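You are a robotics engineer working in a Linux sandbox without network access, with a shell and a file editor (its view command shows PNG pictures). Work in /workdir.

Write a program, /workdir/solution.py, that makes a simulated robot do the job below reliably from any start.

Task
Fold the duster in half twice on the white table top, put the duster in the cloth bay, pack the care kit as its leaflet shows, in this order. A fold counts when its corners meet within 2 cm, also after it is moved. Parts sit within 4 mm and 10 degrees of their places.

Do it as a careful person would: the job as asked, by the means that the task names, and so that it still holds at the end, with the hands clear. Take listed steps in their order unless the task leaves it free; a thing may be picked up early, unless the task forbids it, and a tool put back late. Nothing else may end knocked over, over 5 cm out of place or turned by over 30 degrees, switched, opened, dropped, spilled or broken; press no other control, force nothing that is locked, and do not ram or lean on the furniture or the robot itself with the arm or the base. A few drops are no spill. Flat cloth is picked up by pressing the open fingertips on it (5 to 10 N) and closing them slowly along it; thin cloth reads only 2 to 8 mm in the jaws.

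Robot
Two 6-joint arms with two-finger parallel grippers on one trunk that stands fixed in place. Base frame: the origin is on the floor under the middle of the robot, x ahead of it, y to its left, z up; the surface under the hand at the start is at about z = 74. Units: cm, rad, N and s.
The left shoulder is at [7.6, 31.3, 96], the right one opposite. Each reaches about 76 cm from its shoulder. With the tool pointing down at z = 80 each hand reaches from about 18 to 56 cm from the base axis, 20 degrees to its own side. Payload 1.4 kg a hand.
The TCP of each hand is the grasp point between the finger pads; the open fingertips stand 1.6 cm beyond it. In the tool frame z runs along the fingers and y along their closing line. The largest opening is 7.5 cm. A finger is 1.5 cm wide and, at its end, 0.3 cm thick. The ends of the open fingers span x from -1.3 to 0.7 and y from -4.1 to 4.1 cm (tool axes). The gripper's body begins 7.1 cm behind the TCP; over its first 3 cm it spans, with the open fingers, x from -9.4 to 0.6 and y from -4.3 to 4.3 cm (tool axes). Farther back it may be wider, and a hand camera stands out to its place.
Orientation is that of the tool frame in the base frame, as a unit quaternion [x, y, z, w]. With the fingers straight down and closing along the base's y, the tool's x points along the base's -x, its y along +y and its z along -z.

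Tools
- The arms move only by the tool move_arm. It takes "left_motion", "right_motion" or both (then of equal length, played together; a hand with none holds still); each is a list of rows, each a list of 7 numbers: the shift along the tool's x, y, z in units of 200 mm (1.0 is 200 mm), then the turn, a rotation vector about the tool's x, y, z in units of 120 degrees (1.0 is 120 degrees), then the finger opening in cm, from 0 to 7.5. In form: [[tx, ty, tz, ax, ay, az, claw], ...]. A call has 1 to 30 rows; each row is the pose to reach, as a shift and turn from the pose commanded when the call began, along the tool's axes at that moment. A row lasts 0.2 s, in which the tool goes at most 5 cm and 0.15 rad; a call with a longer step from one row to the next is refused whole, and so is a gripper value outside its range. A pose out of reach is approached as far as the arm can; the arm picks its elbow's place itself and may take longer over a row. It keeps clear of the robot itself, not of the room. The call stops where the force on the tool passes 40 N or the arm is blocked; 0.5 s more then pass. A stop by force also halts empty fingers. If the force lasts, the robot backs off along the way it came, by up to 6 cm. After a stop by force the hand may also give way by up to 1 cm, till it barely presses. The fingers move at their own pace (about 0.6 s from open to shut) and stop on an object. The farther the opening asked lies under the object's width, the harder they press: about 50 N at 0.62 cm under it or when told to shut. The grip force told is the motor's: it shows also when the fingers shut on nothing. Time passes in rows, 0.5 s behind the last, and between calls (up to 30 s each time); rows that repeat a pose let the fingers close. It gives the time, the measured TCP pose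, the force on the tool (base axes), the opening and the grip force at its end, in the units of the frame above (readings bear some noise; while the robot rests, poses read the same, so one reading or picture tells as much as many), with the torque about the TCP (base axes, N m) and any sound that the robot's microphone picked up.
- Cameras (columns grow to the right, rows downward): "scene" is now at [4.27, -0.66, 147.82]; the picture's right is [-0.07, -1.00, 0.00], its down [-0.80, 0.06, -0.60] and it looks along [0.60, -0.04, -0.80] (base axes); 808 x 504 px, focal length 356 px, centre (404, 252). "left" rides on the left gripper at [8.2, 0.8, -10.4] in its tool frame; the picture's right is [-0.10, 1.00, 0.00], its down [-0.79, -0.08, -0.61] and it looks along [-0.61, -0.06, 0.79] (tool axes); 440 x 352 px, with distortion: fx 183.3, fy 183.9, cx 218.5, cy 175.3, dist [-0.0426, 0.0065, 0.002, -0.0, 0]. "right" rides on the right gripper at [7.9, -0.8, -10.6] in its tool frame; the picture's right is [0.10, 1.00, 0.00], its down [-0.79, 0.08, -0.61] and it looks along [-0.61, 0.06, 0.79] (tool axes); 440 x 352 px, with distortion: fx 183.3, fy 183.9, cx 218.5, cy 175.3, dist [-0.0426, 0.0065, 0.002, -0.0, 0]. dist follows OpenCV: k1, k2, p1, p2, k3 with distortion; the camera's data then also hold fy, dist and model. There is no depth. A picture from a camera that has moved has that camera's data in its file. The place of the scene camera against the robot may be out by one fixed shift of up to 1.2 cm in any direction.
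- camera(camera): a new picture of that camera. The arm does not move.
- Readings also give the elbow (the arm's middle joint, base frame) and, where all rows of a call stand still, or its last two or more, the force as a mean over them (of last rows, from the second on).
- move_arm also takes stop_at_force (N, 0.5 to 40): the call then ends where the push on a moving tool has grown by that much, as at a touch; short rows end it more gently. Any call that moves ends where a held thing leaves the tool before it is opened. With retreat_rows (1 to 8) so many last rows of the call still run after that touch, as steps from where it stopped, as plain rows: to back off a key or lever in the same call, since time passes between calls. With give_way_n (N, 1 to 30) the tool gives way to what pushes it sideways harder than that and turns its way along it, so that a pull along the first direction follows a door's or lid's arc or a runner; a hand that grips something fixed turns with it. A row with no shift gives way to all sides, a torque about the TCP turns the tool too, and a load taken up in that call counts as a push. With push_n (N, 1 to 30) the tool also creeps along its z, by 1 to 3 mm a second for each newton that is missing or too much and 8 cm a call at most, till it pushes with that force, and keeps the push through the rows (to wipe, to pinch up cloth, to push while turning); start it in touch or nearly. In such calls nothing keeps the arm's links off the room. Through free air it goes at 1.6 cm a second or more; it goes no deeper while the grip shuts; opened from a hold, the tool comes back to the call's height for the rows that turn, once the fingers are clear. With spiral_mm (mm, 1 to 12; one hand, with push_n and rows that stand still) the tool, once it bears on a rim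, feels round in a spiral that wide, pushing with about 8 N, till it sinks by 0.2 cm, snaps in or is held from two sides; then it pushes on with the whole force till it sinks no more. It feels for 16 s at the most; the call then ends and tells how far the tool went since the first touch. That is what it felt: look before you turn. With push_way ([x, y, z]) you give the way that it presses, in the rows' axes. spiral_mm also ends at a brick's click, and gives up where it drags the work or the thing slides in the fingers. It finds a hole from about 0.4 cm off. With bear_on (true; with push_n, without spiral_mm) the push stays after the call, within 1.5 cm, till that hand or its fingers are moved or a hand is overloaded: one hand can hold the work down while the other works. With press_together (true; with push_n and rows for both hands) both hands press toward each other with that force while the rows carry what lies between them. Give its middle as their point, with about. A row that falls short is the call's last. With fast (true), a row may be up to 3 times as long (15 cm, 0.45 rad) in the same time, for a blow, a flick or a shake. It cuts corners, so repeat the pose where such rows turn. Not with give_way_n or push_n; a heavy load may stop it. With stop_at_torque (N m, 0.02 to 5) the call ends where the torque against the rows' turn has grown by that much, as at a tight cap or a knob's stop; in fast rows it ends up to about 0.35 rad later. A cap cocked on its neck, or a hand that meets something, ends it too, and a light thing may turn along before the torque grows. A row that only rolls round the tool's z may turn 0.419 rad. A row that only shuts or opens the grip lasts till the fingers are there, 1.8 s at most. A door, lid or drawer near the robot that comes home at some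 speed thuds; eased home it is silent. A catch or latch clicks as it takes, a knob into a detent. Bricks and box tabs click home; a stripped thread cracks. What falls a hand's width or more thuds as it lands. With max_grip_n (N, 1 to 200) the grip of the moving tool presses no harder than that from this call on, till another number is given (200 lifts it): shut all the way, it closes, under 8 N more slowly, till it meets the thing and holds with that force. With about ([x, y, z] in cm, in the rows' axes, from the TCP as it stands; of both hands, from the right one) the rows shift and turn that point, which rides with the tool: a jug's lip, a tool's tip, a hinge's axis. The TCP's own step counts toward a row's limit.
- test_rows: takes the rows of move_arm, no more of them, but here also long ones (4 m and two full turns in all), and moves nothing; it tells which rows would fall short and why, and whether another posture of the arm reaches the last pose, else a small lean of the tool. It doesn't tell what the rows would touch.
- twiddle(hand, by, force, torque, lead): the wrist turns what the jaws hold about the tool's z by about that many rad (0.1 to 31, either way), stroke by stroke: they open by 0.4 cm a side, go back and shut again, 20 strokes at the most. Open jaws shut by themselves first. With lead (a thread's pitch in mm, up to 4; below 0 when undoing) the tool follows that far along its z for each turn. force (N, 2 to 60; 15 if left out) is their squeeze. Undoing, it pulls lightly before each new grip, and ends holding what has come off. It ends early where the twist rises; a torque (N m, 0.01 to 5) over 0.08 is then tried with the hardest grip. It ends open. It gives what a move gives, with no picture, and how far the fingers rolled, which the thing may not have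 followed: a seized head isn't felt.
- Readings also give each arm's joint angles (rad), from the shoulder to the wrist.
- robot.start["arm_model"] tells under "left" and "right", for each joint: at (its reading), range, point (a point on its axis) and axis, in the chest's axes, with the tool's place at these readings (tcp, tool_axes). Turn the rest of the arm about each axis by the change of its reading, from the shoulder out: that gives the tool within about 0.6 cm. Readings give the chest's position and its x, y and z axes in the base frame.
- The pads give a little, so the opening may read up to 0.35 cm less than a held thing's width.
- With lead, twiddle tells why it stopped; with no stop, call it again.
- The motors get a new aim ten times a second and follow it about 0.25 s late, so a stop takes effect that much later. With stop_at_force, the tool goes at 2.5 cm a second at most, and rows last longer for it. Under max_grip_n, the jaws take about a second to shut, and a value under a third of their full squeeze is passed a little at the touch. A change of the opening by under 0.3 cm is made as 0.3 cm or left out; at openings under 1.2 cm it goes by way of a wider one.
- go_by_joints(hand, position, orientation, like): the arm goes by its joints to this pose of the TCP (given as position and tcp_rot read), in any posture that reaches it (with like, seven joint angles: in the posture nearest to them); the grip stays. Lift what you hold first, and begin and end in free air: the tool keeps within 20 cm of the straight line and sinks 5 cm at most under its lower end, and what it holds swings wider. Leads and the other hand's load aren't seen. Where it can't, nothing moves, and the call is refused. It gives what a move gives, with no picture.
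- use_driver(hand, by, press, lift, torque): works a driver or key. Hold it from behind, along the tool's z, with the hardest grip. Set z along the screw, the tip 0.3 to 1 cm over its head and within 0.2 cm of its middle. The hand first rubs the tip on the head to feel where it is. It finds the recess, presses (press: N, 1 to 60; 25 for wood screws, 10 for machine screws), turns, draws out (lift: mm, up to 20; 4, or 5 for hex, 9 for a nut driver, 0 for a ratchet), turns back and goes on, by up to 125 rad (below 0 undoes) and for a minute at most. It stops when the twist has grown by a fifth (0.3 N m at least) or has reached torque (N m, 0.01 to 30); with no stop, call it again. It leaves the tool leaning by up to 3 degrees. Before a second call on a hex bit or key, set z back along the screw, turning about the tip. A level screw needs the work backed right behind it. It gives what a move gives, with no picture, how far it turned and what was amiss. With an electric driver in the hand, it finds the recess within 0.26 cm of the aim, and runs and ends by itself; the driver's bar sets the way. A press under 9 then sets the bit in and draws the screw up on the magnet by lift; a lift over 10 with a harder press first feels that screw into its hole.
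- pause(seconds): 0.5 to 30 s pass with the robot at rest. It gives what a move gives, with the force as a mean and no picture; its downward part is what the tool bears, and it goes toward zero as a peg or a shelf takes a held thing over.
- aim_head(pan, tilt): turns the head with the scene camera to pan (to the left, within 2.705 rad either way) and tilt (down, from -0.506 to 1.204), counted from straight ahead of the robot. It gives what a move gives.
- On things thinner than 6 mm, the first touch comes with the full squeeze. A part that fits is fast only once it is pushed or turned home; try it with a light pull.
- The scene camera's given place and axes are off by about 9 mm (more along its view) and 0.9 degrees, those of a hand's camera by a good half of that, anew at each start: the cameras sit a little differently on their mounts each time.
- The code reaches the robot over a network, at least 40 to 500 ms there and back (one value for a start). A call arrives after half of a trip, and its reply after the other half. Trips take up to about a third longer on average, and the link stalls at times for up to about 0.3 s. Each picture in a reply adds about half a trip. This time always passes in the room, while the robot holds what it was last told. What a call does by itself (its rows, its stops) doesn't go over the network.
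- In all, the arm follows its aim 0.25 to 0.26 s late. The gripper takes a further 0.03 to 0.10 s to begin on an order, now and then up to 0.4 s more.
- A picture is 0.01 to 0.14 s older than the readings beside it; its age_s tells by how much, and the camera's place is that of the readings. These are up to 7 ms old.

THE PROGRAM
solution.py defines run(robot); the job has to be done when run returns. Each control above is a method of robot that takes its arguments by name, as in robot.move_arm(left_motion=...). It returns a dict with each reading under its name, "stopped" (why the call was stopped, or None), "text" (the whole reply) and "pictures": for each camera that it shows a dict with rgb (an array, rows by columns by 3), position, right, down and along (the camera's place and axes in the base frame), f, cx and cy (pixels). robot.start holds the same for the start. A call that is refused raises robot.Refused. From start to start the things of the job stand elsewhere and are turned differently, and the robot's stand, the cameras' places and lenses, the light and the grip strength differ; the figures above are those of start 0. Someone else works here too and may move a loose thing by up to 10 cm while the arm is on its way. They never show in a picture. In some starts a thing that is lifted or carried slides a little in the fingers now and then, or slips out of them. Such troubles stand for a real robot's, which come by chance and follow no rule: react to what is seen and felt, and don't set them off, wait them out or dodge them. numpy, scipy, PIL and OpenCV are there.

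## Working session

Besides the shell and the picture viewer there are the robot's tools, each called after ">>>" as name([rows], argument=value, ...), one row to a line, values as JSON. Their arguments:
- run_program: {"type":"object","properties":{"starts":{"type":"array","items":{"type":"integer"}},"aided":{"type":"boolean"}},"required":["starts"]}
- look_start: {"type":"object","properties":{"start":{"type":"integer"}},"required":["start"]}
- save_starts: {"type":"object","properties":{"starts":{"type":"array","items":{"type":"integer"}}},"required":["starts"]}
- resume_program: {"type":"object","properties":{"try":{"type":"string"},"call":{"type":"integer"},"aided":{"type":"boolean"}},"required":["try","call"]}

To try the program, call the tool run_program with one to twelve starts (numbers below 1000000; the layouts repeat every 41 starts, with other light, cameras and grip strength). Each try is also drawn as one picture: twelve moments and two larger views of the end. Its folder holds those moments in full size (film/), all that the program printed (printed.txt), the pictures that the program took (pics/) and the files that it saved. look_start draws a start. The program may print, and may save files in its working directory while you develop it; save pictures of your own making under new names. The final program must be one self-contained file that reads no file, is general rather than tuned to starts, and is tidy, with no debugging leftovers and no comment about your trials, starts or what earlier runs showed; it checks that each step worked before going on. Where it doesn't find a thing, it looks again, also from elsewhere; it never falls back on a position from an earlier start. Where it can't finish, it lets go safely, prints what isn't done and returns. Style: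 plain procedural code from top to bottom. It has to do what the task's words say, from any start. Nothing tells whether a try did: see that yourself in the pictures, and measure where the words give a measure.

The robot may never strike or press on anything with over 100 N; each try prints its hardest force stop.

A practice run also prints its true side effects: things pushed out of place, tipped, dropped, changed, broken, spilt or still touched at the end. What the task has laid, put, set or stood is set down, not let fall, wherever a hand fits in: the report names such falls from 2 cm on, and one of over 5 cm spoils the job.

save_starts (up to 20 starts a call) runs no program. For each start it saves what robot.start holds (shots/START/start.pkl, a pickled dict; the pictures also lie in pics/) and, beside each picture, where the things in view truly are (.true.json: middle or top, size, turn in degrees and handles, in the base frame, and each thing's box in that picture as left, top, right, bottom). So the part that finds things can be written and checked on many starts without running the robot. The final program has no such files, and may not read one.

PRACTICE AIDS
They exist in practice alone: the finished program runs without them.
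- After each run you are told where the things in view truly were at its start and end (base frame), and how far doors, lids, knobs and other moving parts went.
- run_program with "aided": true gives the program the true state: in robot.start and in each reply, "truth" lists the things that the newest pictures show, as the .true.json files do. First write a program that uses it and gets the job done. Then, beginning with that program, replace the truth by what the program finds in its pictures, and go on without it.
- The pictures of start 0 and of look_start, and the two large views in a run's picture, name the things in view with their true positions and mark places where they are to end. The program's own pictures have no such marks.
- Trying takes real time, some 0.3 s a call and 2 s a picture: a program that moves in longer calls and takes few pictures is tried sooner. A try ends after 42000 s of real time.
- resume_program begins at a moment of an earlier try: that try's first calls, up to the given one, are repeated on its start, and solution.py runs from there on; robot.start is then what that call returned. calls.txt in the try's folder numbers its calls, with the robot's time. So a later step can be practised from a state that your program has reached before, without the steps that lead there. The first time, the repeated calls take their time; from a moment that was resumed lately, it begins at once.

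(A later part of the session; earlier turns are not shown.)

```bash
cd /workdir; cat dev/e_cloth.py | head -520
```

```text
# ---------------------------------------------------------------- seeing the duster

CLOTH = 28.8
CLOTH_Z = TABLE_Z + 0.15
SPACING = 0.25


def cloth_mask(view, pale=False):
    """Which pixels show the orange duster. Seen at a flat angle it is pale; against the caddy's card it must not be."""
    view = leaving_out(view, [placed(PARTS[name]["edges"][0], pose) for name, pose in S["parts"].items()])
    caddy = np.vstack([placed(CADDY["edges"][0] * [1, 1, up], S["caddy"]) for up in (0, 1)])
    off_caddy = leaving_out(view, [caddy])["free"] > 0
    red, yellow, _ = np.moveaxis(cv2.GaussianBlur(view["tones"], (0, 0), 0.6), -1, 0)
    core = (red > 0.26) & (red < 0.72) & (yellow > np.where(off_caddy, 0.3 if pale else 0.52, 0.6))
    core = cv2.dilate(cv2.morphologyEx(np.uint8(core), cv2.MORPH_OPEN, np.ones((2, 2))), np.ones((5, 5)))
    return core * (red + yellow > np.where(off_caddy, 0.45 if pale else 0.55, 0.9)) * view["free"]


def cloth_outline(view, middle, reach, z=CLOTH_Z):
    """The duster's outline on the level z within reach of middle, anticlockwise in even steps; or None."""
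    steps = np.arange(-reach, reach, 0.125)
    places = np.stack(np.broadcast_arrays(middle[0] + steps, middle[1] + steps[:, None], z), -1)
    on_table = (np.abs(places[..., :2] - S["table"]) < TABLE_HALF + 2).all(-1)
    covered = sample(np.float32(cloth_mask(view)), project(view, places), 0) * on_table
    contours = cv2.findContours(np.uint8(cv2.GaussianBlur(covered, (0, 0), 1.0) > 0.45), cv2.RETR_EXTERNAL,
                                cv2.CHAIN_APPROX_NONE)[0]
    largest = max(contours, key=cv2.contourArea, default=None)
    if largest is None or cv2.contourArea(largest) < 12 * 64:
        return None
    points = places[largest[:, 0, 1], largest[:, 0, 0], :2]
    points = points if cv2.contourArea(largest, oriented=True) > 0 else points[::-1]
    points = sum(np.roll(points, shift, 0) for shift in (-1, 0, 1)) / 3
    way = np.append(0, np.cumsum(np.linalg.norm(np.diff(points, axis=0), axis=1)))
    return np.stack([np.interp(np.arange(0, way[-1], SPACING), way, column) for column in points.T], 1)


def area_of(outline):
    return cv2.contourArea(np.float32(outline))


def see_cloth(tag=""):
    """The duster's outline from the head; if it does not show there, from the hands that are free."""
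    view = look("scene")
    outline = cloth_outline(view, S["zone"] + [14, 0], 45)
    top(tag, view, outline)  # DEV
    for hand in SIDE:
        if outline is None and not any(map(has_cloth, SIDE)):
            views = overviews(at(S["zone"] + [8, 20 * SIDE[hand]], TABLE_Z), hand)
            outlines = [cloth_outline(view, S["zone"] + [14, 0], 45) for view in views]
            outline = max((one for one in outlines if one is not None), key=area_of, default=None)
    if outline is None:
        raise Failed("the duster is not to be found")
    return outline


def corner_at(outline, index):
    """The corner at this point of the outline: its tip, the way into the cloth, and a flaw below 1 if it is square."""
    lines, rough = [], 0.0
    for way in (1, -1):
        leg = outline[(index + way * np.arange(3, 19)) % len(outline)]
        _, sizes, axes = np.linalg.svd(leg - leg.mean(0), full_matrices=False)
        lines.append((leg.mean(0), axes[0] * np.sign(axes[0] @ (leg[-1] - leg[0]))))
        rough = max(rough, sizes[1] / 4)
    (a, along_a), (b, along_b) = lines
    angle = wrap(angle_of(along_b) - angle_of(along_a))
    tip, inward = outline[index], heading(angle_of(along_a) + angle % (2 * math.pi) / 2)
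    if not 0.6 < angle < 2.5:
        return {"tip": tip, "inward": inward, "flaw": 9.0}
    crossing = a + along_a * np.linalg.solve(np.column_stack([along_a, -along_b]), b - a)[0]
    flaw = norm([(angle - math.pi / 2) / 0.5, rough / 0.25, max(0.0, norm(crossing - tip) - 0.2) / 0.9])
    return {"tip": (tip + crossing) / 2 if flaw < 1 else tip, "inward": inward, "flaw": flaw}


def corners_of(outline):
    """The corners at all points where the outline sticks out."""
    ahead, behind = np.roll(outline, -8, 0) - outline, outline - np.roll(outline, 8, 0)
    bend = np.arctan2(behind[:, 0] * ahead[:, 1] - behind[:, 1] * ahead[:, 0], (ahead * behind).sum(1))
    sharpest = np.max([np.roll(bend, shift) for shift in range(-7, 8)], 0)
    return [dict(corner_at(outline, i), index=i) for i in np.nonzero((bend == sharpest) & (bend > 0.6))[0]]


def leg_of(outline, corner, way, length):
    """The outline from a corner on, anticlockwise (way 1) or clockwise, and how far it strays from a straight line."""
    leg = outline[(corner["index"] + int(way) * np.arange(3, round(length / SPACING))) % len(outline)]
    return leg, np.abs((leg - leg[0]) @ left_of(unit(leg[-1] - leg[0]))).max()


def corner_in(view, corner, reach, z=CLOTH_Z):
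    """Fits a right angle to the duster in a close picture, within reach of this corner. Gives it, or None."""
    steps = np.arange(-reach - 6, reach + 6, 0.1)
    pixels = project(view, np.stack(np.broadcast_arrays(corner["tip"][0] + steps, corner["tip"][1] + steps[:, None], z), -1))
    free = sample(view["free"], pixels, 0)
    inside = cv2.GaussianBlur((2 * sample(np.float32(cloth_mask(view, True)), pixels, 0) - 1) * free, (0, 0), 2.0)
    shifts, best = grid((-reach, -reach), (reach, reach), 0.1), (0.55, None)
    lengths, depths = grid((0.8, -0.75), (4.4, 0.75), 0.3).T
    for turn in np.arange(-0.36, 0.37, 0.06):
        a, b = (heading(angle_of(corner["inward"]) + turn + side * math.pi / 4) for side in (1, -1))
        probes = np.vstack([np.outer(lengths, a) + np.outer(depths, b), np.outer(lengths, b) + np.outer(depths, a)])
        scores = (sample(inside, (shifts[:, None] + probes - steps[0]) / 0.1) * np.tile(np.sign(depths), 2)).mean(1)
        scores -= 0.02 * np.linalg.norm(shifts, axis=1) + 0.05 * abs(turn)
        if scores.max() > best[0]:
            best = (scores.max(), dict(corner, tip=corner["tip"] + shifts[scores.argmax()], inward=unit(a + b)))
    found = best[1] or corner  # DEV
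    keep(view, view["name"] + "_corner", [at(found["tip"] + 3 * k * heading(angle_of(found["inward"]) + s * math.pi / 4), z) for k in (0, 1) for s in (1, -1)])  # DEV
    print("corner", view["name"], "%.2f" % best[0], corner["tip"], found["tip"] - corner["tip"], "%.2f" % wrap(angle_of(found["inward"]) - angle_of(corner["inward"])), near_corner(found["tip"]))  # DEV
    return best[1]


def rectangle_of(outline):
    """The rectangle round an outline: its middle, the side's direction nearest to the left, the sizes along and across."""
    middle, sizes, angle = cv2.minAreaRect(np.float32(outline))
    along = heading(wrap(math.radians(angle) - math.pi / 2, math.pi / 2) + math.pi / 2)
    swapped = int(abs(along @ heading(math.radians(angle))) < 0.5)
    return np.array(middle), along, sizes[swapped], sizes[1 - swapped]


# ---------------------------------------------------------------- holding the duster

# A scoop has one fingertip on the table this far outside an edge and the other on the cloth this far inside.
OUTSIDE, DEPTH = 1.2, 4.0
# The hands face each other over the edge that they hold, this far in from its corners.
FROM_CORNER, FACING_PITCH = 2.1, 0.2
FROM_EDGE, GATHER = 1.8, 4.8
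# Held by a hem, the duster hangs this long. One layer reads less than TWO_LAYERS between the fingers.
HANGS, TWO_LAYERS = 25.8, 0.26
# Across the strip the hands lean apart farther. Laying an end down, the fingers trail, and stop short of its place.
CLOSE_PITCH, TRAIL, HELD, STROKE = 0.62, 0.65, 2.6, 0.75


class LostHold(Exception):
    """The duster is not in the fingers as it should be."""


def has_cloth(hand):
    return S["grip"][hand] == 0 and gap(hand) > 0.07


def tip_of(hand):
    return placed(TIP, S["pose"][hand])


def holding(hand, spot, height, R, towards=None):
    """The pose with the fingertips at this height over spot, leaning outwards as far as the reach needs."""
    tip = at(spot, TABLE_Z + height)
    axis = at(left_of(heading(bearing(hand, spot)) if towards is None else towards), 0)
    for lean in np.arange(0, 1.2, 0.025):
        leant = rot(-lean * axis) @ R
        if margin(hand, tip - leant @ TIP, leant, slice(1, 4)) > 0.1:
            break
    return tip - leant @ TIP, leant


def in_caddy_frame(spots):
    return (spots - S["caddy"][0][:2]) @ S["caddy"][1][:2, :2]


def level_at(spot):
    """How high over the table the duster rests at this spot."""
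    x, y = in_caddy_frame(spot)
    if abs(x) > CADDY_HALF[0] or abs(y) > CADDY_HALF[1]:
        return 0.0
    return FLOOR_Z if x > BAY_X - BAY_HALF else FOAM_Z


def cloth_obstacles():
    """What a hand has to keep off when it reaches for the duster, which may lie on the caddy or in its bay."""
    things = obstacles(("duster", "caddy", "bay"))
    pieces = [(-11, 0, 6.35, 11, FOAM_Z - 0.6)] + [(BAY_X + 10.8 * x, 10.8 * y, 0.5 + 10.5 * abs(y), 0.5 + 10.5 * abs(x), RIM_Z)
                                                   for x, y in ((1, 0), (-1, 0), (0, 1), (0, -1))]
    for k, (x, y, half_x, half_y, height) in enumerate(pieces):
        things[k] = (chain(S["caddy"], (np.array([x, y, 0]), np.eye(3))), np.array([half_x, half_y, height]), False)
    return things


def pinching(hand, spot, yaws, pitch):
    """The first pose with both fingertips on spot, closing across one of yaws and clear of everything; or None."""
    things = cloth_obstacles()
    for yaw in yaws:
        for lean in sorted(np.arange(-0.5, 0.75, 0.1), key=lambda lean: abs(lean - pitch - 0.01)):
            R = tool(yaw, lean)
            pose = (at(spot, TABLE_Z + level_at(spot) + 0.7 * abs(math.sin(lean))) - R @ TIP, R)
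            if min(margin(hand, *raised(pose, up)) for up in (0, 5)) > 0.08 and \
                    clearance(placed(hand_points(5.5), raised(pose, 0.3)), things) > 0.6 and has_room(hand, pose):
                return pose
    return None


def hold_at(hand, spot, yaws, pitch, corner=None, inward=(0.0, 0.0)):
    """A plan for a pinch, or None if the hand cannot get there. The hand's camera will aim it by the corner, and the
    finger on the inward side will keep its place."""
    pose = pinching(hand, spot, yaws, pitch)
    return pose and {"pose": pose, "spot": spot, "yaws": np.array(yaws), "pitch": pitch, "corner": corner,
                     "inward": np.array(inward)}


def corner_hold(hand, corner, way, pitch, top_only=False):
    """The plan for scooping up the edge that leaves a corner anticlockwise (way 1) or clockwise; or only its top layer."""
    along, inward = (heading(angle_of(corner["inward"]) + turn * way) for turn in (-math.pi / 4, math.pi / 4))
    spot = corner["tip"] + along * FROM_CORNER + inward * (3.1 if top_only else (DEPTH - OUTSIDE) / 2)
    return hold_at(hand, spot, angle_of(along) + np.array([0, 0.25, -0.25]), pitch, corner, inward * (not top_only))


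def fit_together(holds):
    """Whether both hands can take their holds, and the poses a little higher, without meeting each other."""
    if not all(holds.values()):
        return False
    poses = {hand: holds[hand]["pose"] for hand in SIDE}
    clouds = [placed(hand_points(5.5), pose) for pose in poses.values()]
    nearer = 0.5 * unit(poses["right"][0] - poses["left"][0])
    ways = {hand: [(poses[hand][0] + nearer * side * inward + UP * up, poses[hand][1])
                   for inward, up in ((-20, 6), (1, 4), (1, 0.5))] for hand, side in SIDE.items()}
    return cKDTree(clouds[0]).query(clouds[1])[0].min() > 2.5 and accepted(ways)


def press(frames, force):
    """Runs the rows with the fingertips pressed on what lies under them."""
    down = np.mean([R.T @ -UP for _, R, _ in frames[0].values()], 0)
    return play(frames, push_n=force, push_way=[float(v) for v in unit(down)])


def bear_evenly(poses, opening, force):
    """Presses the open fingertips down at these poses and rolls the hands till both tips bear alike. A pressed arm
    gives outwards and along its fingers, so it is drawn back by as much."""
    shifts = {hand: 0.018 * (BASE[hand] - p)[:2] - 1.3 * R[:2, 2] for hand, (p, R) in poses.items()}
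    turns = {hand: at(0.025 * left_of(heading(bearing(hand, p))), 0) for hand, (p, R) in poses.items()}
    gains, levers = {hand: 0.02 for hand in poses}, {hand: 0.0 for hand in poses}
    for rows in (7, 3, 3, 3, 3, 3):
        press([{hand: (S["aim"][hand][0] + at(shifts[hand] * share, -0.04 * (k + 1)),
                       rot(turns[hand] * share) @ S["aim"][hand][1], opening) for hand in poses}
               for k, share in enumerate(np.linspace(0, 1, rows) if rows > 3 else np.ones(rows))], force)
        bearing_well = []
        for hand, pose in poses.items():
            axis = unit(np.cross(pose[1][:, 1], UP))
            twist, load = axis @ S["last"][hand + "_wrist_torque"], S["last"][hand + "_ft_force"][2]
            lever = np.clip(100 * twist / max(load, 3.0) / (opening / 2), -1, 1)
            gains[hand] *= 0.55 if lever * levers[hand] < -0.1 else 1.0
            shifts[hand], turns[hand] = 0.5 * (placed(TIP, pose) - tip_of(hand))[:2], gains[hand] * lever * axis
            levers[hand] = lever
            bearing_well.append(abs(lever) < 0.45 and load > 0.7 * force)
            print("   bear", hand, "%.2f" % lever, load, -2 * shifts[hand])  # DEV
        if all(bearing_well):
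            return


def pinch(holds, opening, force):
    """Pinches up the cloth as planned and lifts it a little."""
    poses = {hand: hold["pose"] for hand, hold in holds.items()}
    play(rows_through([{hand: (*raised(pose, up), opening) for hand, pose in poses.items()} for up in (3.0, 1.2, 0.8)], 3.0))
    behind = {hand: np.clip(S["aim"][hand][0] - S["pose"][hand][0], -0.8, 0.8) for hand in poses}
    play([{hand: (p + behind[hand] * [1, 1, 0.5] + UP * 0.5, R, opening) for hand, (p, R) in poses.items()}] * 2)
    bear_evenly(poses, opening, force)
    down = {hand: tip_of(hand) - placed(TIP, pose) for hand, pose in poses.items()}  # DEV
    for _ in range(3):
        opening = min(opening, max(map(gap, poses)))
        openings = [opening] + list(np.arange(opening - 0.4, 0.5, -0.4)) + [0] * 2
        frames = [{} for _ in openings]
        for hand in poses:
            p, R = S["aim"][hand]
            for k, now in enumerate(openings):
                frames[k][hand] = (p + at(holds[hand]["inward"] * (opening - now) / 2, -0.04 * (k + 1)), R, float(now))
        if press(frames, force):
            break
    S["grip"].update({hand: 0 for hand in poses})
    got = {hand: tip_of(hand) - placed(TIP, pose) for hand, pose in poses.items()}  # DEV
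    play(rows_through([{hand: (*raised(S["aim"][hand], 4.0), 0) for hand in poses}] * 2, 2.0))
    resync(*poses)
    for hand in poses: print("   pinch", hand, placed(TIP, poses[hand])[:2], "down", down[hand], "got", got[hand], "gap", gap(hand), near_corner(tip_of(hand)[:2]))  # DEV


def aimed(hand, hold, z):
    """The same plan after a look with the hand's camera; None if the duster is no longer there."""
    view, corner, spot = look(hand), hold["corner"], hold["spot"]
    if corner is None:
        pixels = project(view, np.column_stack([grid(spot - 3.5, spot + 3.5, 0.5), np.full(225, z + level_at(spot))]))
        covered = sample(np.float32(cloth_mask(view, True)), pixels, 0).sum()
        return hold if covered >= 0.15 * sample(view["free"], pixels, 0).sum() else None
    seen = corner_in(view, corner, 2.5, z + level_at(spot))
    if seen is None:
        return None
    turn = wrap(angle_of(seen["inward"]) - angle_of(corner["inward"])) * (norm(spot - corner["tip"]) < 6)
    R = rot([0, 0, turn])[:2, :2]
    return hold_at(hand, seen["tip"] + R @ (spot - corner["tip"]), hold["yaws"] + turn, hold["pitch"], seen, R @ hold["inward"])


def take_up(holds, opening=DEPTH + OUTSIDE, z=CLOTH_Z, force=6):
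    """The hands go to their holds and pinch up the duster; one that gets nothing tries again. Gives the holds taken."""
    S["grip"].update({hand: opening for hand in holds})
    ways = {hand: way_over(hand, raised(hold["pose"], 5.0)) for hand, hold in holds.items()}
    if not travel({hand: way[:1] * (max(map(len, ways.values())) - len(way)) + way for hand, way in ways.items()}):
        raise LostHold
    hands = list(holds)
    for _ in range(3):
        holds = dict(holds, **{hand: aimed(hand, holds[hand], z) for hand in hands})
        if not all(holds.values()):
            break
        pinch({hand: holds[hand] for hand in hands}, opening, force)
        hands = [hand for hand in holds if not has_cloth(hand)]
        if not hands:
            return holds
        opening += 0.6 * all(holds[hand]["corner"] is None for hand in hands)
        play(rows_through([{hand: (*raised(holds[hand]["pose"], 5.0), opening) for hand in hands}] * 3))
    raise LostHold


def carry_cloth(ways, step=3.0):
    """Takes the hands that hold the duster along their ways."""
    whole = travel(ways, step)
    if not whole and all(map(has_cloth, ways)):
        travel({hand: way[-1:] for hand, way in ways.items()}, step)
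    if not all(map(has_cloth, ways)):
        raise LostHold


def abreast(stations, span):
    """The ways of both hands, facing each other, through stations (x from the zone's near end, height)."""
    pitch = max(FACING_PITCH, 1.05 - 0.045 * span)
    return {hand: [holding(hand, S["zone"] + [x, side * span / 2], height, tool(-side * math.pi / 2, pitch), heading(0))
                   for x, height in stations] for hand, side in SIDE.items()}


def let_go(*hands):
    """Opens the fingers close over the table and lifts them off the cloth."""
    play([{hand: (*raised(S["aim"][hand], 0.05 * k), opening) for hand in hands}
          for k, opening in enumerate([0.6, 1.2, 1.8, 2.4, 3.0, 3.0], 1)])
    travel({hand: [raised(S["aim"][hand], 7.0)] for hand in hands}, step=2.5)


def withdraw():
    """Takes both hands up and apart, then out of the head's view."""
    travel({hand: [(S["aim"][hand][0] + [max(0.0, 28 - S["aim"][hand][0][0]), 8 * side, 7], S["aim"][hand][1])]
            for hand, side in SIDE.items() if abs(S["aim"][hand][0][1]) < 40} or {"left": [S["aim"]["left"]]})
    park("left", "right")


def lay_aside():
    """After a mishap: lays down in the zone what a hand still holds, and takes the hands away."""
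    resync(*SIDE)
    holders = [hand for hand in SIDE if has_cloth(hand)]
    if len(holders) == 2:
        travel(abreast([(2, 20), (20, 2)], max(13.0, norm(tip_of("left") - tip_of("right")) - 1)))
    for hand in SIDE:
        if hand not in holders:
            S["grip"][hand] = 3.0
            if S["aim"][hand][0][2] < 97 or abs(S["aim"][hand][0][1]) < 40:
                straight(hand, S["aim"][hand][0] + [0, 6 * SIDE[hand], 6])
            park(hand)
    if len(holders) == 1 and tip_of(holders[0])[2] > TABLE_Z + 8:
        travel({holders[0]: trailing_way(holders[0])})
    if holders:
        let_go(*holders)
    withdraw()


# ---------------------------------------------------------------- spreading the duster

def trailing_way(hand):
    """A way that lifts the duster off the table and draws it across the zone, so that its farthest corner trails."""
    side, here = SIDE[hand], tip_of(hand)[:2]
    first, last = S["zone"] + [7, -16 * side], S["zone"] + [14, 18 * side]
    way = [(here, 8 + 2 * level_at(here)), (0.6 * here + 0.4 * (S["zone"] + [12, 0]), 28), (first + [2, 6 * side], 39), (first, 39),
           (0.9 * first + 0.1 * last, 34), (0.1 * first + 0.9 * last, 4), (last, 2)]
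    return [holding(hand, spot, height, tool(-0.7 * side, 0.3)) for spot, height in way]


def between_hands():
    return (tip_of("left") - tip_of("right"))[:2]


def lay_out(span, length):
    """Lifts the duster by both hands and lays it down going away from the robot, so that its lower end trails."""
    here = (tip_of("left") + tip_of("right"))[0] / 2 - S["zone"][0]
    carry_cloth(abreast([(0.7 * here - 1, 14), (0.1 * here - 3, HANGS + 4), (-4, HANGS + 4)], span))
    while span - norm(between_hands()) < 1.2 and span < 40 and not length:
        span += 2.5
        carry_cloth(abreast([(-4, HANGS + 4)], span))
    if not length:
        span = norm(between_hands())
        length = HANGS - 6 * (span > 31)
    print("taut at", round(norm(between_hands()), 1), gap("left"), gap("right"), tr())  # DEV
    carry_cloth(abreast([(-4, length + 1.5), (-2, length - 1), (length + 1.5, 2.2)], span))
    let_go("left", "right")
    S["trailing"] = S["zone"]


def near_edge(outline):
    """The square corners, by hand, at both ends of a whole edge that faces the robot; or None."""
    square = [corner for corner in corners_of(outline) if corner["flaw"] < 1.1]
    for left, right in ((a, b) for a in square for b in square):
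        between, along = left["tip"] - right["tip"], (right["index"] - left["index"]) % len(outline) * SPACING
        if unit(between)[1] > 0.65 and 20 < along < 33: print("   pair %.1f %.1f %.1f" % (norm(between), along, leg_of(outline, left, 1, along)[1]), round(left["flaw"], 1), round(right["flaw"], 1))  # DEV
        if unit(between)[1] > 0.65 and CLOTH - 1.5 < norm(between) < CLOTH + 1.2 and along < norm(between) + 1.5:
            return {"left": left, "right": right}
    return None


def lay_flat(corners):
    """Hangs the duster by the corners of an edge and lays it out. Tells whether the hands could reach them."""
    holds = {hand: corner_hold(hand, corner, SIDE[hand], FACING_PITCH, S["doubled"]) for hand, corner in corners.items()}
    if not fit_together(holds):
        return False
    take_up(holds)
    doubled = max(map(gap, SIDE)) > TWO_LAYERS
    lay_out(CLOTH - 2 * FROM_CORNER - 0.3, HANGS)
    S["flat"], S["doubled"] = not (doubled or S["doubled"]), doubled and not S["doubled"]
    return True


def turn_out(near, far, holds, mirrored):
    """The near hand takes a corner, the other one the edge beside it. They hang the duster and lay it out sideways,
    so that the corner's other edge comes to face the robot."""
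    holds = take_up(holds)
    S["doubled"] = gap(near) > TWO_LAYERS and not S["doubled"]
    side, span = SIDE[near], min(norm(between_hands()), 19.0)
    across, out = heading(-0.44 * side), heading(1.13 * side)
    inner = np.array([S["zone"][0] + 3, max(-10.0, S["table"][1] - 7) if near == "left" else 10.0])
    natural = S["variant"] % 2  # DEV
    start, way = (inner + out * (HANGS + 3), -out) if natural != mirrored else (inner - out * 2, out)

    def ways(stations):
        return {near: [holding(near, spot, height, rot(at(left_of(way) * trail, 0)) @ tool(angle_of(across), 0.3))
                       for spot, height, trail in stations],
                far: [holding(far, spot + span * across, max(height, 3.5), tool(bearing(far, spot + span * across)))
                      for spot, height, _ in stations]}

    carry_cloth({hand: [raised(S["aim"][hand], 8.0)] for hand in SIDE})
    carry_cloth(ways([(start + 8 * way + [2, 0], HANGS + 6, 0), (start, HANGS + 6, 0)]))
    watch(near, "hang")  # DEV
    tilt = (TRAIL, 0.0, TRAIL, -0.5)[S["variant"] % 4]  # DEV
    stations = ((0, HANGS + 1.5, 0), (2, HANGS - 1, 0), (HANGS + 1, 3.5, tilt), (HANGS + 4, 1.3 if tilt else 0.8, tilt))
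    carry_cloth(ways([(start + way * gone, height, trail) for gone, height, trail in stations]))
    watch(near, "down")  # DEV
    if natural:
        play([{hand: (*raised(S["aim"][hand], 0.05 * k), opening) for hand in SIDE} for k, opening in enumerate([1, 2, 3, 4, 5, 5], 1)])
        travel({hand: [raised(S["aim"][hand], 7.0)] for hand in SIDE}, step=2.5)
    else:
        let_go(far)
        slip_off(way, near)
    watch(near, "free")  # DEV
    S["trailing"] = start


def corner_holds(outline):
    """Ways to take a square corner and an edge beside it: (merit, which way round, the corner, spots on the edge)."""
    found = []
    for corner in corners_of(outline):
        for way in (1, -1):
            leg, _ = leg_of(outline, corner, way, 26)
            spots = [leg[k] + 3.0 * way * left_of(unit(leg[k + 8] - leg[k - 8])) for k in (78, 86, 70, 92)]
            spots = [spot for spot in spots if norm(spot - corner["tip"]) > 17]
            if corner["flaw"] < 1.1 and spots:
                merit = 39 - 10 * corner["flaw"] - 0.3 * norm(corner["tip"] - S["trailing"]) - 2 * leg_of(outline, corner, way, 21)[1]
                found.append((merit, way, corner, spots))
    return found


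def end_holds(outline):
    """Ways to take two points that stick out, the farther apart, the squarer and the nearer the better."""
    corners, middle, found = corners_of(outline), outline.mean(0), []
    for pair in ((a, b) for a in corners for b in corners):
        between = pair[0]["tip"] - pair[1]["tip"]
        if norm(between) > 17 and unit(between)[1] > 0.5:
            merit = min(norm(between), 28) - sum(4 * min(end["flaw"], 1.5) + 0.3 * (end["tip"] - middle)[0] for end in pair)
            found.append((merit, None, *pair))
    return found


def spread_more(outline, chance):
    """Takes the duster at two places and lays it out between them; chance varies the choice. Where no two places
    are in reach, one hand draws it across the zone."""
    options = sorted(corner_holds(outline) + end_holds(outline), key=lambda option: chance * S["dice"].normal() - option[0])
    for merit, way, first, second in options:
        if way:
            near, far = sorted(SIDE, key=lambda hand: SIDE[hand] * (second[0] - first["tip"])[1])
            at_corner = corner_hold(near, first, way, 0.3, S["doubled"])
            for spot in second if at_corner else ():
                holds = {near: at_corner, far: hold_at(far, spot, bearing(far, spot) + np.array([0, 0.5, -0.5, 1, -1]), 0.0)}
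                if fit_together(holds):
                    top("turn%d" % (S["variant"] % 4), pts=[hold["spot"] for hold in holds.values()], outline=outline); print("TURN %.1f" % merit, near, way, S["variant"] % 4, S["doubled"])  # DEV
                    return turn_out(near, far, holds, way != SIDE[near])
            print("   no room for", near, first["tip"], bool(at_corner))  # DEV
        else:
            holds = {}
            for hand, end, other in (("left", first, second), ("right", second, first)):
                along = other["tip"] - end["tip"]
                inward = unit(end["inward"] + 0.3 * unit(along))
                yaws = [angle_of(inward + weight * unit(along)) for weight in (0.5, 2, 9)]
                holds[hand] = hold_at(hand, end["tip"] + 2.7 * inward, yaws, max(FACING_PITCH, 1.28 - 0.045 * norm(along)))
            if fit_together(holds):
                top("ends", pts=[hold["spot"] for hold in holds.values()], outline=outline); print("ENDS %.1f" % merit)  # DEV
                take_up(holds)
                return lay_out(max(norm(between_hands()) - 1, 13.0), None)
    trail_once(outline, chance)


def trail_once(outline, chance):
    """One hand takes the duster by an end, or anywhere along its border, and draws it across the zone."""
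    middle, places = outline.mean(0), []
    for end in sorted(corners_of(outline), key=lambda end: chance * S["dice"].normal() - norm(end["tip"] - middle)):
        places.append((end["tip"], unit(end["inward"] + unit(middle - end["tip"]))))
    for k in S["dice"].permutation(len(outline))[:30]:
        inward = left_of(unit(outline[k] - outline[k - 8]))
        places.append((outline[k - 4] + 2 * inward, inward))
    for edge, inward in places:
        for hand in sorted(SIDE, key=lambda hand: norm(edge - BASE[hand][:2]) + 15 * SIDE[hand] * inward[1]):
            hold = hold_at(hand, edge + 2.7 * inward, angle_of(inward) + np.array([0, 0.5, -0.5, math.pi, 1, -1]), 0.1)
            if hold:
                top("trail", pts=[hold["spot"]], outline=outline); print("TRAIL")  # DEV
                take_up({hand: hold})
                carry_cloth({hand: trailing_way(hand)}, 3.5)
                S["trailing"] = S["zone"] + [7, -16 * SIDE[hand]]
                return let_go(hand)
    raise Failed("the duster lies out of reach")


# ---------------------------------------------------------------- folding

def side_hems(outline, corners):
    """By hand the direction of the side edge that begins at its corner, if both are straight to beyond the middle."""
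```

```bash
cd /workdir; sed -n 520,760p dev/e_cloth.py; cat dev/j9.py dev/l0.py
```

```text
    """By hand the direction of the side edge that begins at its corner, if both are straight to beyond the middle."""
    across, sides = unit(corners["left"]["tip"] - corners["right"]["tip"]), {}
    for hand, side in SIDE.items():
        leg, astray = leg_of(outline, corners[hand], -side, 18)
        sides[hand] = unit(leg[-20:].mean(0) - leg[:20].mean(0))
        print("   side %.2f %.2f" % (astray, sides[hand] @ across))  # DEV
        if astray > 0.8 or abs(sides[hand] @ across) > 0.09:
            return None
    return sides


def middle_hold(hand, corner, along, is_far):
    """The plan for pinching up the middle line at the side edge that runs along from this corner."""
    inward = -SIDE[hand] * left_of(along)
    spot = corner["tip"] + along * CLOTH / 2 + inward * FROM_EDGE
    return hold_at(hand, spot, [angle_of(-inward if is_far else inward)], 0.2 * is_far, corner)


def slip_off(way, *hands):
    """Lets go of what was laid down going this way: the upper fingers open, then the lower ones slide out."""
    start, frames = {hand: S["aim"][hand] for hand in hands}, []
    steps = [(opening, 0, 0) for opening in (0.7, 1.4, 2.0, 2.0)] + [(2.0, ahead, 0) for ahead in np.arange(0.7, 5.0, 0.7)]
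    for opening, ahead, up in steps + [(2.0, 5.3, 1.0), (2.0, 5.3, 3.5)]:
        frames.append({})
        for hand, (p, R) in start.items():
            tip = placed(TIP, (p, R)) + R[:, 1] * np.sign(R[:2, 1] @ -way) * opening / 2 + at(way * ahead, up)
            frames[-1][hand] = (*holding(hand, tip[:2], tip[2] - TABLE_Z, R), opening)
    play(rows_through(frames))


def double_over(poses, crease, way, drag, tilt=0.6):
    """Lifts the duster that the hands hold at these poses along its middle line, draws it taut and turns it in the
    air. Then lays it down going this way, dragging it by drag, till the middle line lies at crease."""
    ends = [placed(TIP, poses[hand])[:2] for hand in SIDE]
    middle, across, span = (ends[0] + ends[1]) / 2, ends[0] - ends[1], norm(ends[0] - ends[1])
    turn = min((wrap(angle_of(side * left_of(way)) - angle_of(across)) for side in (1, -1)), key=abs)
    length = CLOTH / 2 - 2
    hang = crease - way * (length + drag)

    def ways(stations):
        return {hand: [holding(hand, spot + side * span / 2 * heading(angle_of(across) + share * turn), height,
                               rot(at(left_of(way) * lean, 0)) @ rot([0, 0, share * turn]) @ poses[hand][1])
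                       for spot, height, share, lean in stations] for hand, side in SIDE.items()}

    carry_cloth(ways([(middle, 5, 0, 0), (middle, length + 3, 0, 0)]), 2.0)
    for _ in range(6):
        print("   span %.2f %.2f" % (span, norm(tip_of("left") - tip_of("right"))), [S["last"][h + "_ft_force"] for h in SIDE])  # DEV
        if span - norm(tip_of("left") - tip_of("right")) > 0.7:
            break
        span += 0.7
        carry_cloth(ways([(middle, length + 3, 0, 0)]))
    for hand in SIDE: watch(hand, "hang")  # DEV
    carry_cloth(ways([(middle + share * (hang - middle), length + 3, share, 0) for share in np.linspace(0.1, 1, 10)]
                     + [(hang, length + 2.5, 1, 0)] * 4), 2.0)
    stations = ((1.5, length - 0.5, 0), (0.6 * drag, length - 2, 0), (length + drag - 3.5, 2.2, tilt), (length + drag, 1.2, tilt))
    carry_cloth(ways([(hang + way * gone, height, 1, lean) for gone, height, lean in stations]), 1.5)
    for hand in SIDE: watch(hand, "down")  # DEV
    slip_off(way, *SIDE)
    for hand in SIDE: watch(hand, "free")  # DEV


def first_fold(corners, sides):
    """Folds the flat duster into a strip that points ahead, with the crease on the right. Tells whether the hands
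    could reach it."""
    for far_hand in sorted(SIDE, key=lambda hand: -SIDE[hand] * (corners["left"]["tip"] + corners["right"]["tip"])[1]):
        holds = {hand: middle_hold(hand, corners[hand], sides[hand], hand == far_hand) for hand in SIDE}
        if fit_together(holds):
            break
    else:
        return False
    poses = {hand: hold["pose"] for hand, hold in take_up(holds, GATHER).items()}
    crease = [S["zone"][0] + CLOTH / 2 + 2 + 2 * (far_hand == "left"),
              max(-2, S["table"][1] + 1) if far_hand == "left" else max(-11, S["table"][1] - 9)]
    double_over(poses, np.array(crease), heading(0.44 * SIDE[far_hand] - math.pi / 2), 4)
    return True


def facing(end, ahead, span, stations):
    """The ways of both hands, facing each other across a strip that runs ahead to end, through stations: how far
    short of that end, how high, and how much the fingers trail."""
    along = left_of(ahead)
    return {hand: [holding(hand, end + side * span / 2 * along - short * ahead, height,
                           rot(at(along * trail, 0)) @ tool(angle_of(-side * along), CLOSE_PITCH), ahead)
                   for short, height, trail in stations] for hand, side in SIDE.items()}


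def end_corners(end, outward, width):
    """By hand, the corners of a strip's end as they should be."""
    along = left_of(outward) * np.sign(outward[0])
    return {hand: {"tip": end + side * width / 2 * along, "inward": unit(-outward - side * along)} for hand, side in SIDE.items()}


def smooth(end, ahead, span):
    """Strokes along just over the folded duster towards its open end; that drives a wave out of the top layer."""
    travel(facing(end, ahead, span, [(4, 5, TRAIL), (10.5, 4.5, TRAIL)]))
    set_grip(SIDE, [0.0] * 2)
    for hand in SIDE: watch(hand, "before")  # DEV
    sag = {hand: 0.0 for hand in SIDE}
    for short, height in ((10.5, 1.6), (9.5, 1.0), (7, STROKE), (4, STROKE), (1, STROKE), (-1.5, STROKE), (-2.5, 5)):
        ways = facing(end, ahead, span, [(short, 0, TRAIL)])
        for hand, (pose,) in ways.items():
            sag[hand] = max(sag[hand] - 0.1, (S["aim"][hand][0] - S["pose"][hand][0])[2])
            lowest = min(placed(finger_points(0, side), pose)[:, 2].min() for side in (1, -1))
            ways[hand] = [raised(pose, TABLE_Z + height + sag[hand] - lowest)]
        travel(ways, 1.0)
        print("   stroke", short, [min(placed(finger_points(0, s), S["pose"][h])[:, 2].min() for s in (1, -1)).round(2) for h in SIDE])  # DEV
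    for hand in SIDE: watch(hand, "after")  # DEV


def second_fold(outline):
    """Folds the strip into a square: scoops up its near end, draws the strip into reach, and lays that end on the far
    one by the hands' cameras."""
    middle, along, width, length = rectangle_of(outline)
    corners = end_corners(middle + left_of(along) * length / 2, left_of(along), width)
    holds = {hand: corner_hold(hand, corner, SIDE[hand], CLOSE_PITCH) for hand, corner in corners.items()}
    if not all(holds.values()):
        raise LostHold
    take_up(holds, z=CLOTH_Z + 0.2)
    for hand in SIDE: watch(hand, "got")  # DEV
    span, ahead, here = width - 2 * FROM_CORNER - 0.2, heading(0), (tip_of("left") + tip_of("right"))[:2] / 2
    end = np.array([max(43.0, S["table"][0] - 18), S["zone"][1]])
    carry_cloth(facing(here, -left_of(along), span, [(0, 4, 0), (-3, 13, 0)]), 2.0)
    carry_cloth(facing(end, ahead, span, [(7, 21, 0), (11, 20, 0), (15, 17.3, 0), (18.3, 14.5, 0), (16, 11, 0),
                                          (13, 9.2, 0), (9.5, 6.3, 0.3 * TRAIL)]), 1.5)
    far = {hand: corner_in(look(hand), corner, 4.0, CLOTH_Z + 0.2) for hand, corner in end_corners(end, ahead, width).items()}
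    print("far", far, layers(ahead))  # DEV
    if not all(far.values()):
        raise LostHold
    ahead = -left_of(unit(far["left"]["tip"] - far["right"]["tip"]))
    end = far["left"]["tip"] - left_of(ahead) * (width / 2 + 0.4)
    carry_cloth(facing(end, ahead, span, [(HELD + 3.5, 3.6, TRAIL), (HELD + 0.8, 1.8, TRAIL)] + [(HELD, 1.3, TRAIL)] * 2), 1.2)
    for hand in SIDE: watch(hand, "down"); print(S["pose"][hand][1][:, 2], "tip-far", ((tip_of(hand)[:2] - far[hand]["tip"]) @ np.array([ahead, left_of(ahead)]).T))  # DEV
    slip_off(ahead, *SIDE)
    watch("left", "released"); print("RELEASED", layers(ahead))  # DEV
    smooth(end, ahead, span + 0.8)
    print("SMOOTHED", layers(ahead))  # DEV
    S["open corner"] = angle_of(ahead) + math.pi / 4


# ---------------------------------------------------------------- putting the duster in the bay

def diagonal_of(outline):
    """The middle of the folded duster, and the way from there to its open corner."""
    middle, along, width, length = rectangle_of(outline)
    S["open corner"] += wrap(angle_of(along) + math.pi / 4 - S["open corner"], math.pi / 2)
    out = heading(S["open corner"])
    return middle, out * (width + length) / math.sqrt(8)


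def stow(outline):
    """Scoops up the corner where both creases meet, which holds all layers alike, and tows the duster into the bay."""
    middle, diagonal = diagonal_of(outline)
    inward, depth = unit(diagonal), 5.0
    hold = hold_at("right", middle - diagonal + inward * (depth - OUTSIDE) / 2,
                   angle_of(inward) - math.pi / 2 + np.array([0, 0.2, -0.2, 0.4]), 0.1,
                   {"tip": middle - diagonal, "inward": inward}, inward)
    if hold is None:
        raise LostHold
    pose = take_up({"right": hold}, depth + OUTSIDE, CLOTH_Z + 0.35, 8)["right"]["pose"]
    watch("right", "got"); print("GOT", layers(heading(S["open corner"] - math.pi / 4)))  # DEV
    here, bay = tip_of("right")[:2], placed(np.array([BAY_X, 0, 0]), S["caddy"])[:2]
    way = heading(angle_of(S["caddy"][1][:, 0]) - 0.87)
    swing = wrap(angle_of(way) - angle_of(-diagonal))
    approach = np.maximum(bay - 25 * way, [28, -math.inf])
    stations = [(here - 2 * unit(diagonal), 3, 0), (0.6 * here + 0.4 * approach, 3, 0.6), (approach, 3.5, 1)]
    stations += [(bay + way * gone, height, 1) for gone, height in ((-19, 6), (-14, 7), (-9, 6.5), (-1.5, 5.2))]
    carry_cloth({"right": [holding("right", spot, height, rot([0, 0, swing * share]) @ pose[1])
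                           for spot, height, share in stations]}, 1.5)
    watch("right", "wall"); print("WALL", layers(heading(angle_of(-way) - math.pi / 4)))  # DEV
    carry_cloth({"right": [holding("right", bay + way * gone, height, rot([0, 0, swing]) @ pose[1])
                           for gone, height in ((2, 3.2), (5.5, 1.6))]}, 1.2)
    p, R = S["aim"]["right"]
    leading = R[:, 1] * np.sign(R[:2, 1] @ way)
    play([{"right": (p + leading * opening / 2, R, opening)} for opening in (0.6, 1.2, 1.8, 2.4, 3.0, 3.0)])
    travel({"right": [(S["aim"]["right"][0] - R[:, 2] * 5, R), raised(S["aim"]["right"], 8.0)]}, 2.0)
    S["open corner"] = angle_of(-way)


def corner_view(hand, outline):
    """A close picture of the folded duster's open corner, from outside and above."""
    middle, diagonal = diagonal_of(outline)
    spot = middle + diagonal - 2.5 * unit(diagonal)
    S["grip"][hand] = OPEN
    yaw = bearing(hand, spot) + np.clip(wrap(angle_of(-diagonal) - bearing(hand, spot)), -1.85, 1.85)
    go_over(hand, holding(hand, spot, 3.0 + 4 * level_at(spot), tool(yaw, 0.0)))
    return look(hand)


def is_strip(outline):
    _, along, width, length = rectangle_of(outline)
    print("is_strip", width, length, area_of(outline) / (width * length))  # DEV
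    return 13.9 < width < 15.7 and 28 < length < 30.6 and area_of(outline) > 0.9 * width * length and along[1] > 0.75


def is_square(outline):
    _, _, width, length = rectangle_of(outline)
    print("is_square", width, length, area_of(outline) / (width * length))  # DEV
    return 13.5 < min(width, length) and max(width, length) < 16.3 and area_of(outline) > 0.88 * width * length


def is_in_bay(outline):
    return np.abs(in_caddy_frame(outline) - [BAY_X, 0]).max() < BAY_HALF + 0.6


# ---------------------------------------------------------------- the cloth's place

def choose_zone():
    """The middle of the near end of the patch of table on which the duster is spread."""
    x, y = S["table"]
    S["zone"] = np.array([max(25.0, x - 33), max(y + 1.5, -7.0)])


def in_zone(spots, extra=0.0):
    x, y = (spots - S["zone"]).T
    return (x < 40 + extra) & (y < 25 + extra)


def note_duster(outline):
    (x, y), sizes, angle = cv2.minAreaRect(np.float32(outline))
    S["duster"] = ((np.array([x, y, TABLE_Z]), rot([0, 0, math.radians(angle)])), np.append(sizes, 4.4) / 2, False)


def clear_zone():
    """Stands the parts that are in the duster's way farther to the left."""
    for _ in range(16):
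        check_parts()
        extra = {name: 5.0 if name == "bottle" else PARTS[name]["size"][0] / 2 - 1 for name in S["parts"]}
        names = [name for name, pose in S["parts"].items() if in_zone(pose[0][:2], extra[name])]
        names.sort(key=lambda name: (name != "bottle", norm(S["parts"][name][0][:2] - BASE["left"][:2])))
        if not any(shift_part("left", name, S["zone"] + [8, 40], lambda spots: ~in_zone(spots, extra[name] + 1.5))
                   for name in names):
            print("zone left with", names)  # DEV
            break
        park("left")

def cycles(folds, limit, most=9, upto=3):
    t0, steps, done = S['last']['time'], 0, 0
    S.setdefault('trailing', S['zone']); S.setdefault('doubled', False); S.setdefault('flat', False)
    S.setdefault('variant', int(abs(S['table'][0]) * 100))
    while S['last']['time'] < t0 + limit and done < most:
        try:
            withdraw()
            outline = see_cloth('loop')
            pickle.dump((outline, tr(), gauge()), open('o%03d.pkl' % _N[0], 'wb'))
            note_duster(outline)
            flat, S['flat'] = S['flat'], False
            if folds == 3:
                print('INBAY', is_in_bay(outline), is_square(outline))
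                sample_view(corner_view('right', outline), 'bay', heading(S['open corner'] - math.pi / 4))
                folds, done = 0, done + 1
            elif folds == 2 and is_square(outline):
                mark('packet%d' % _N[0])
                sample_view(corner_view('left', outline), 'packet', heading(S['open corner'] - math.pi / 4)); park('left')
                stow(outline); folds = 3
            elif folds == 1 and is_strip(outline):
                set_layers(outline); print('STRIP', layers(-left_of(rectangle_of(outline)[1]))); mark('strip%d' % _N[0])
                second_fold(outline); folds = 2
            else:
                if folds:
                    print('REJECTED', folds, dists())
                    middle, along, width, length = rectangle_of(outline)
                    S['doubled'], S['trailing'] = True, middle + along * width / 2 + left_of(along) * length / 2
                folds = 0
                edge = near_edge(outline)
                sides = flat and edge and side_hems(outline, edge)
                print('EDGE' if edge else 'no edge', steps, flat, bool(sides))
                if sides: mark('flat%d' % _N[0])
                if sides and first_fold(edge, sides):
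                    folds, steps = 1, 0
                elif not (edge and lay_flat(edge)):
                    steps += 1; S['variant'] += 1
                    spread_more(outline, 0.5 * (steps - 1))
        except LostHold:
            import traceback
            print('LOST', gap('left'), gap('right'), [f.name for f in traceback.extract_tb(__import__('sys').exc_info()[2])][1:]); lay_aside(); steps += 1

def run(robot):
    begin(robot)
    survey_things(calibrate())
    choose_zone(); park('left', 'right'); print('zone', S['zone'], S['table'])
    S['dice'] = np.random.default_rng(0)
    try:
        note_duster(see_cloth('start'))
        bring_pockets_in_reach(); park('left', 'right')
        clear_zone()
        cycles(0, 400, 2)
    except Failed as e:
        print('FAILED', e)
```

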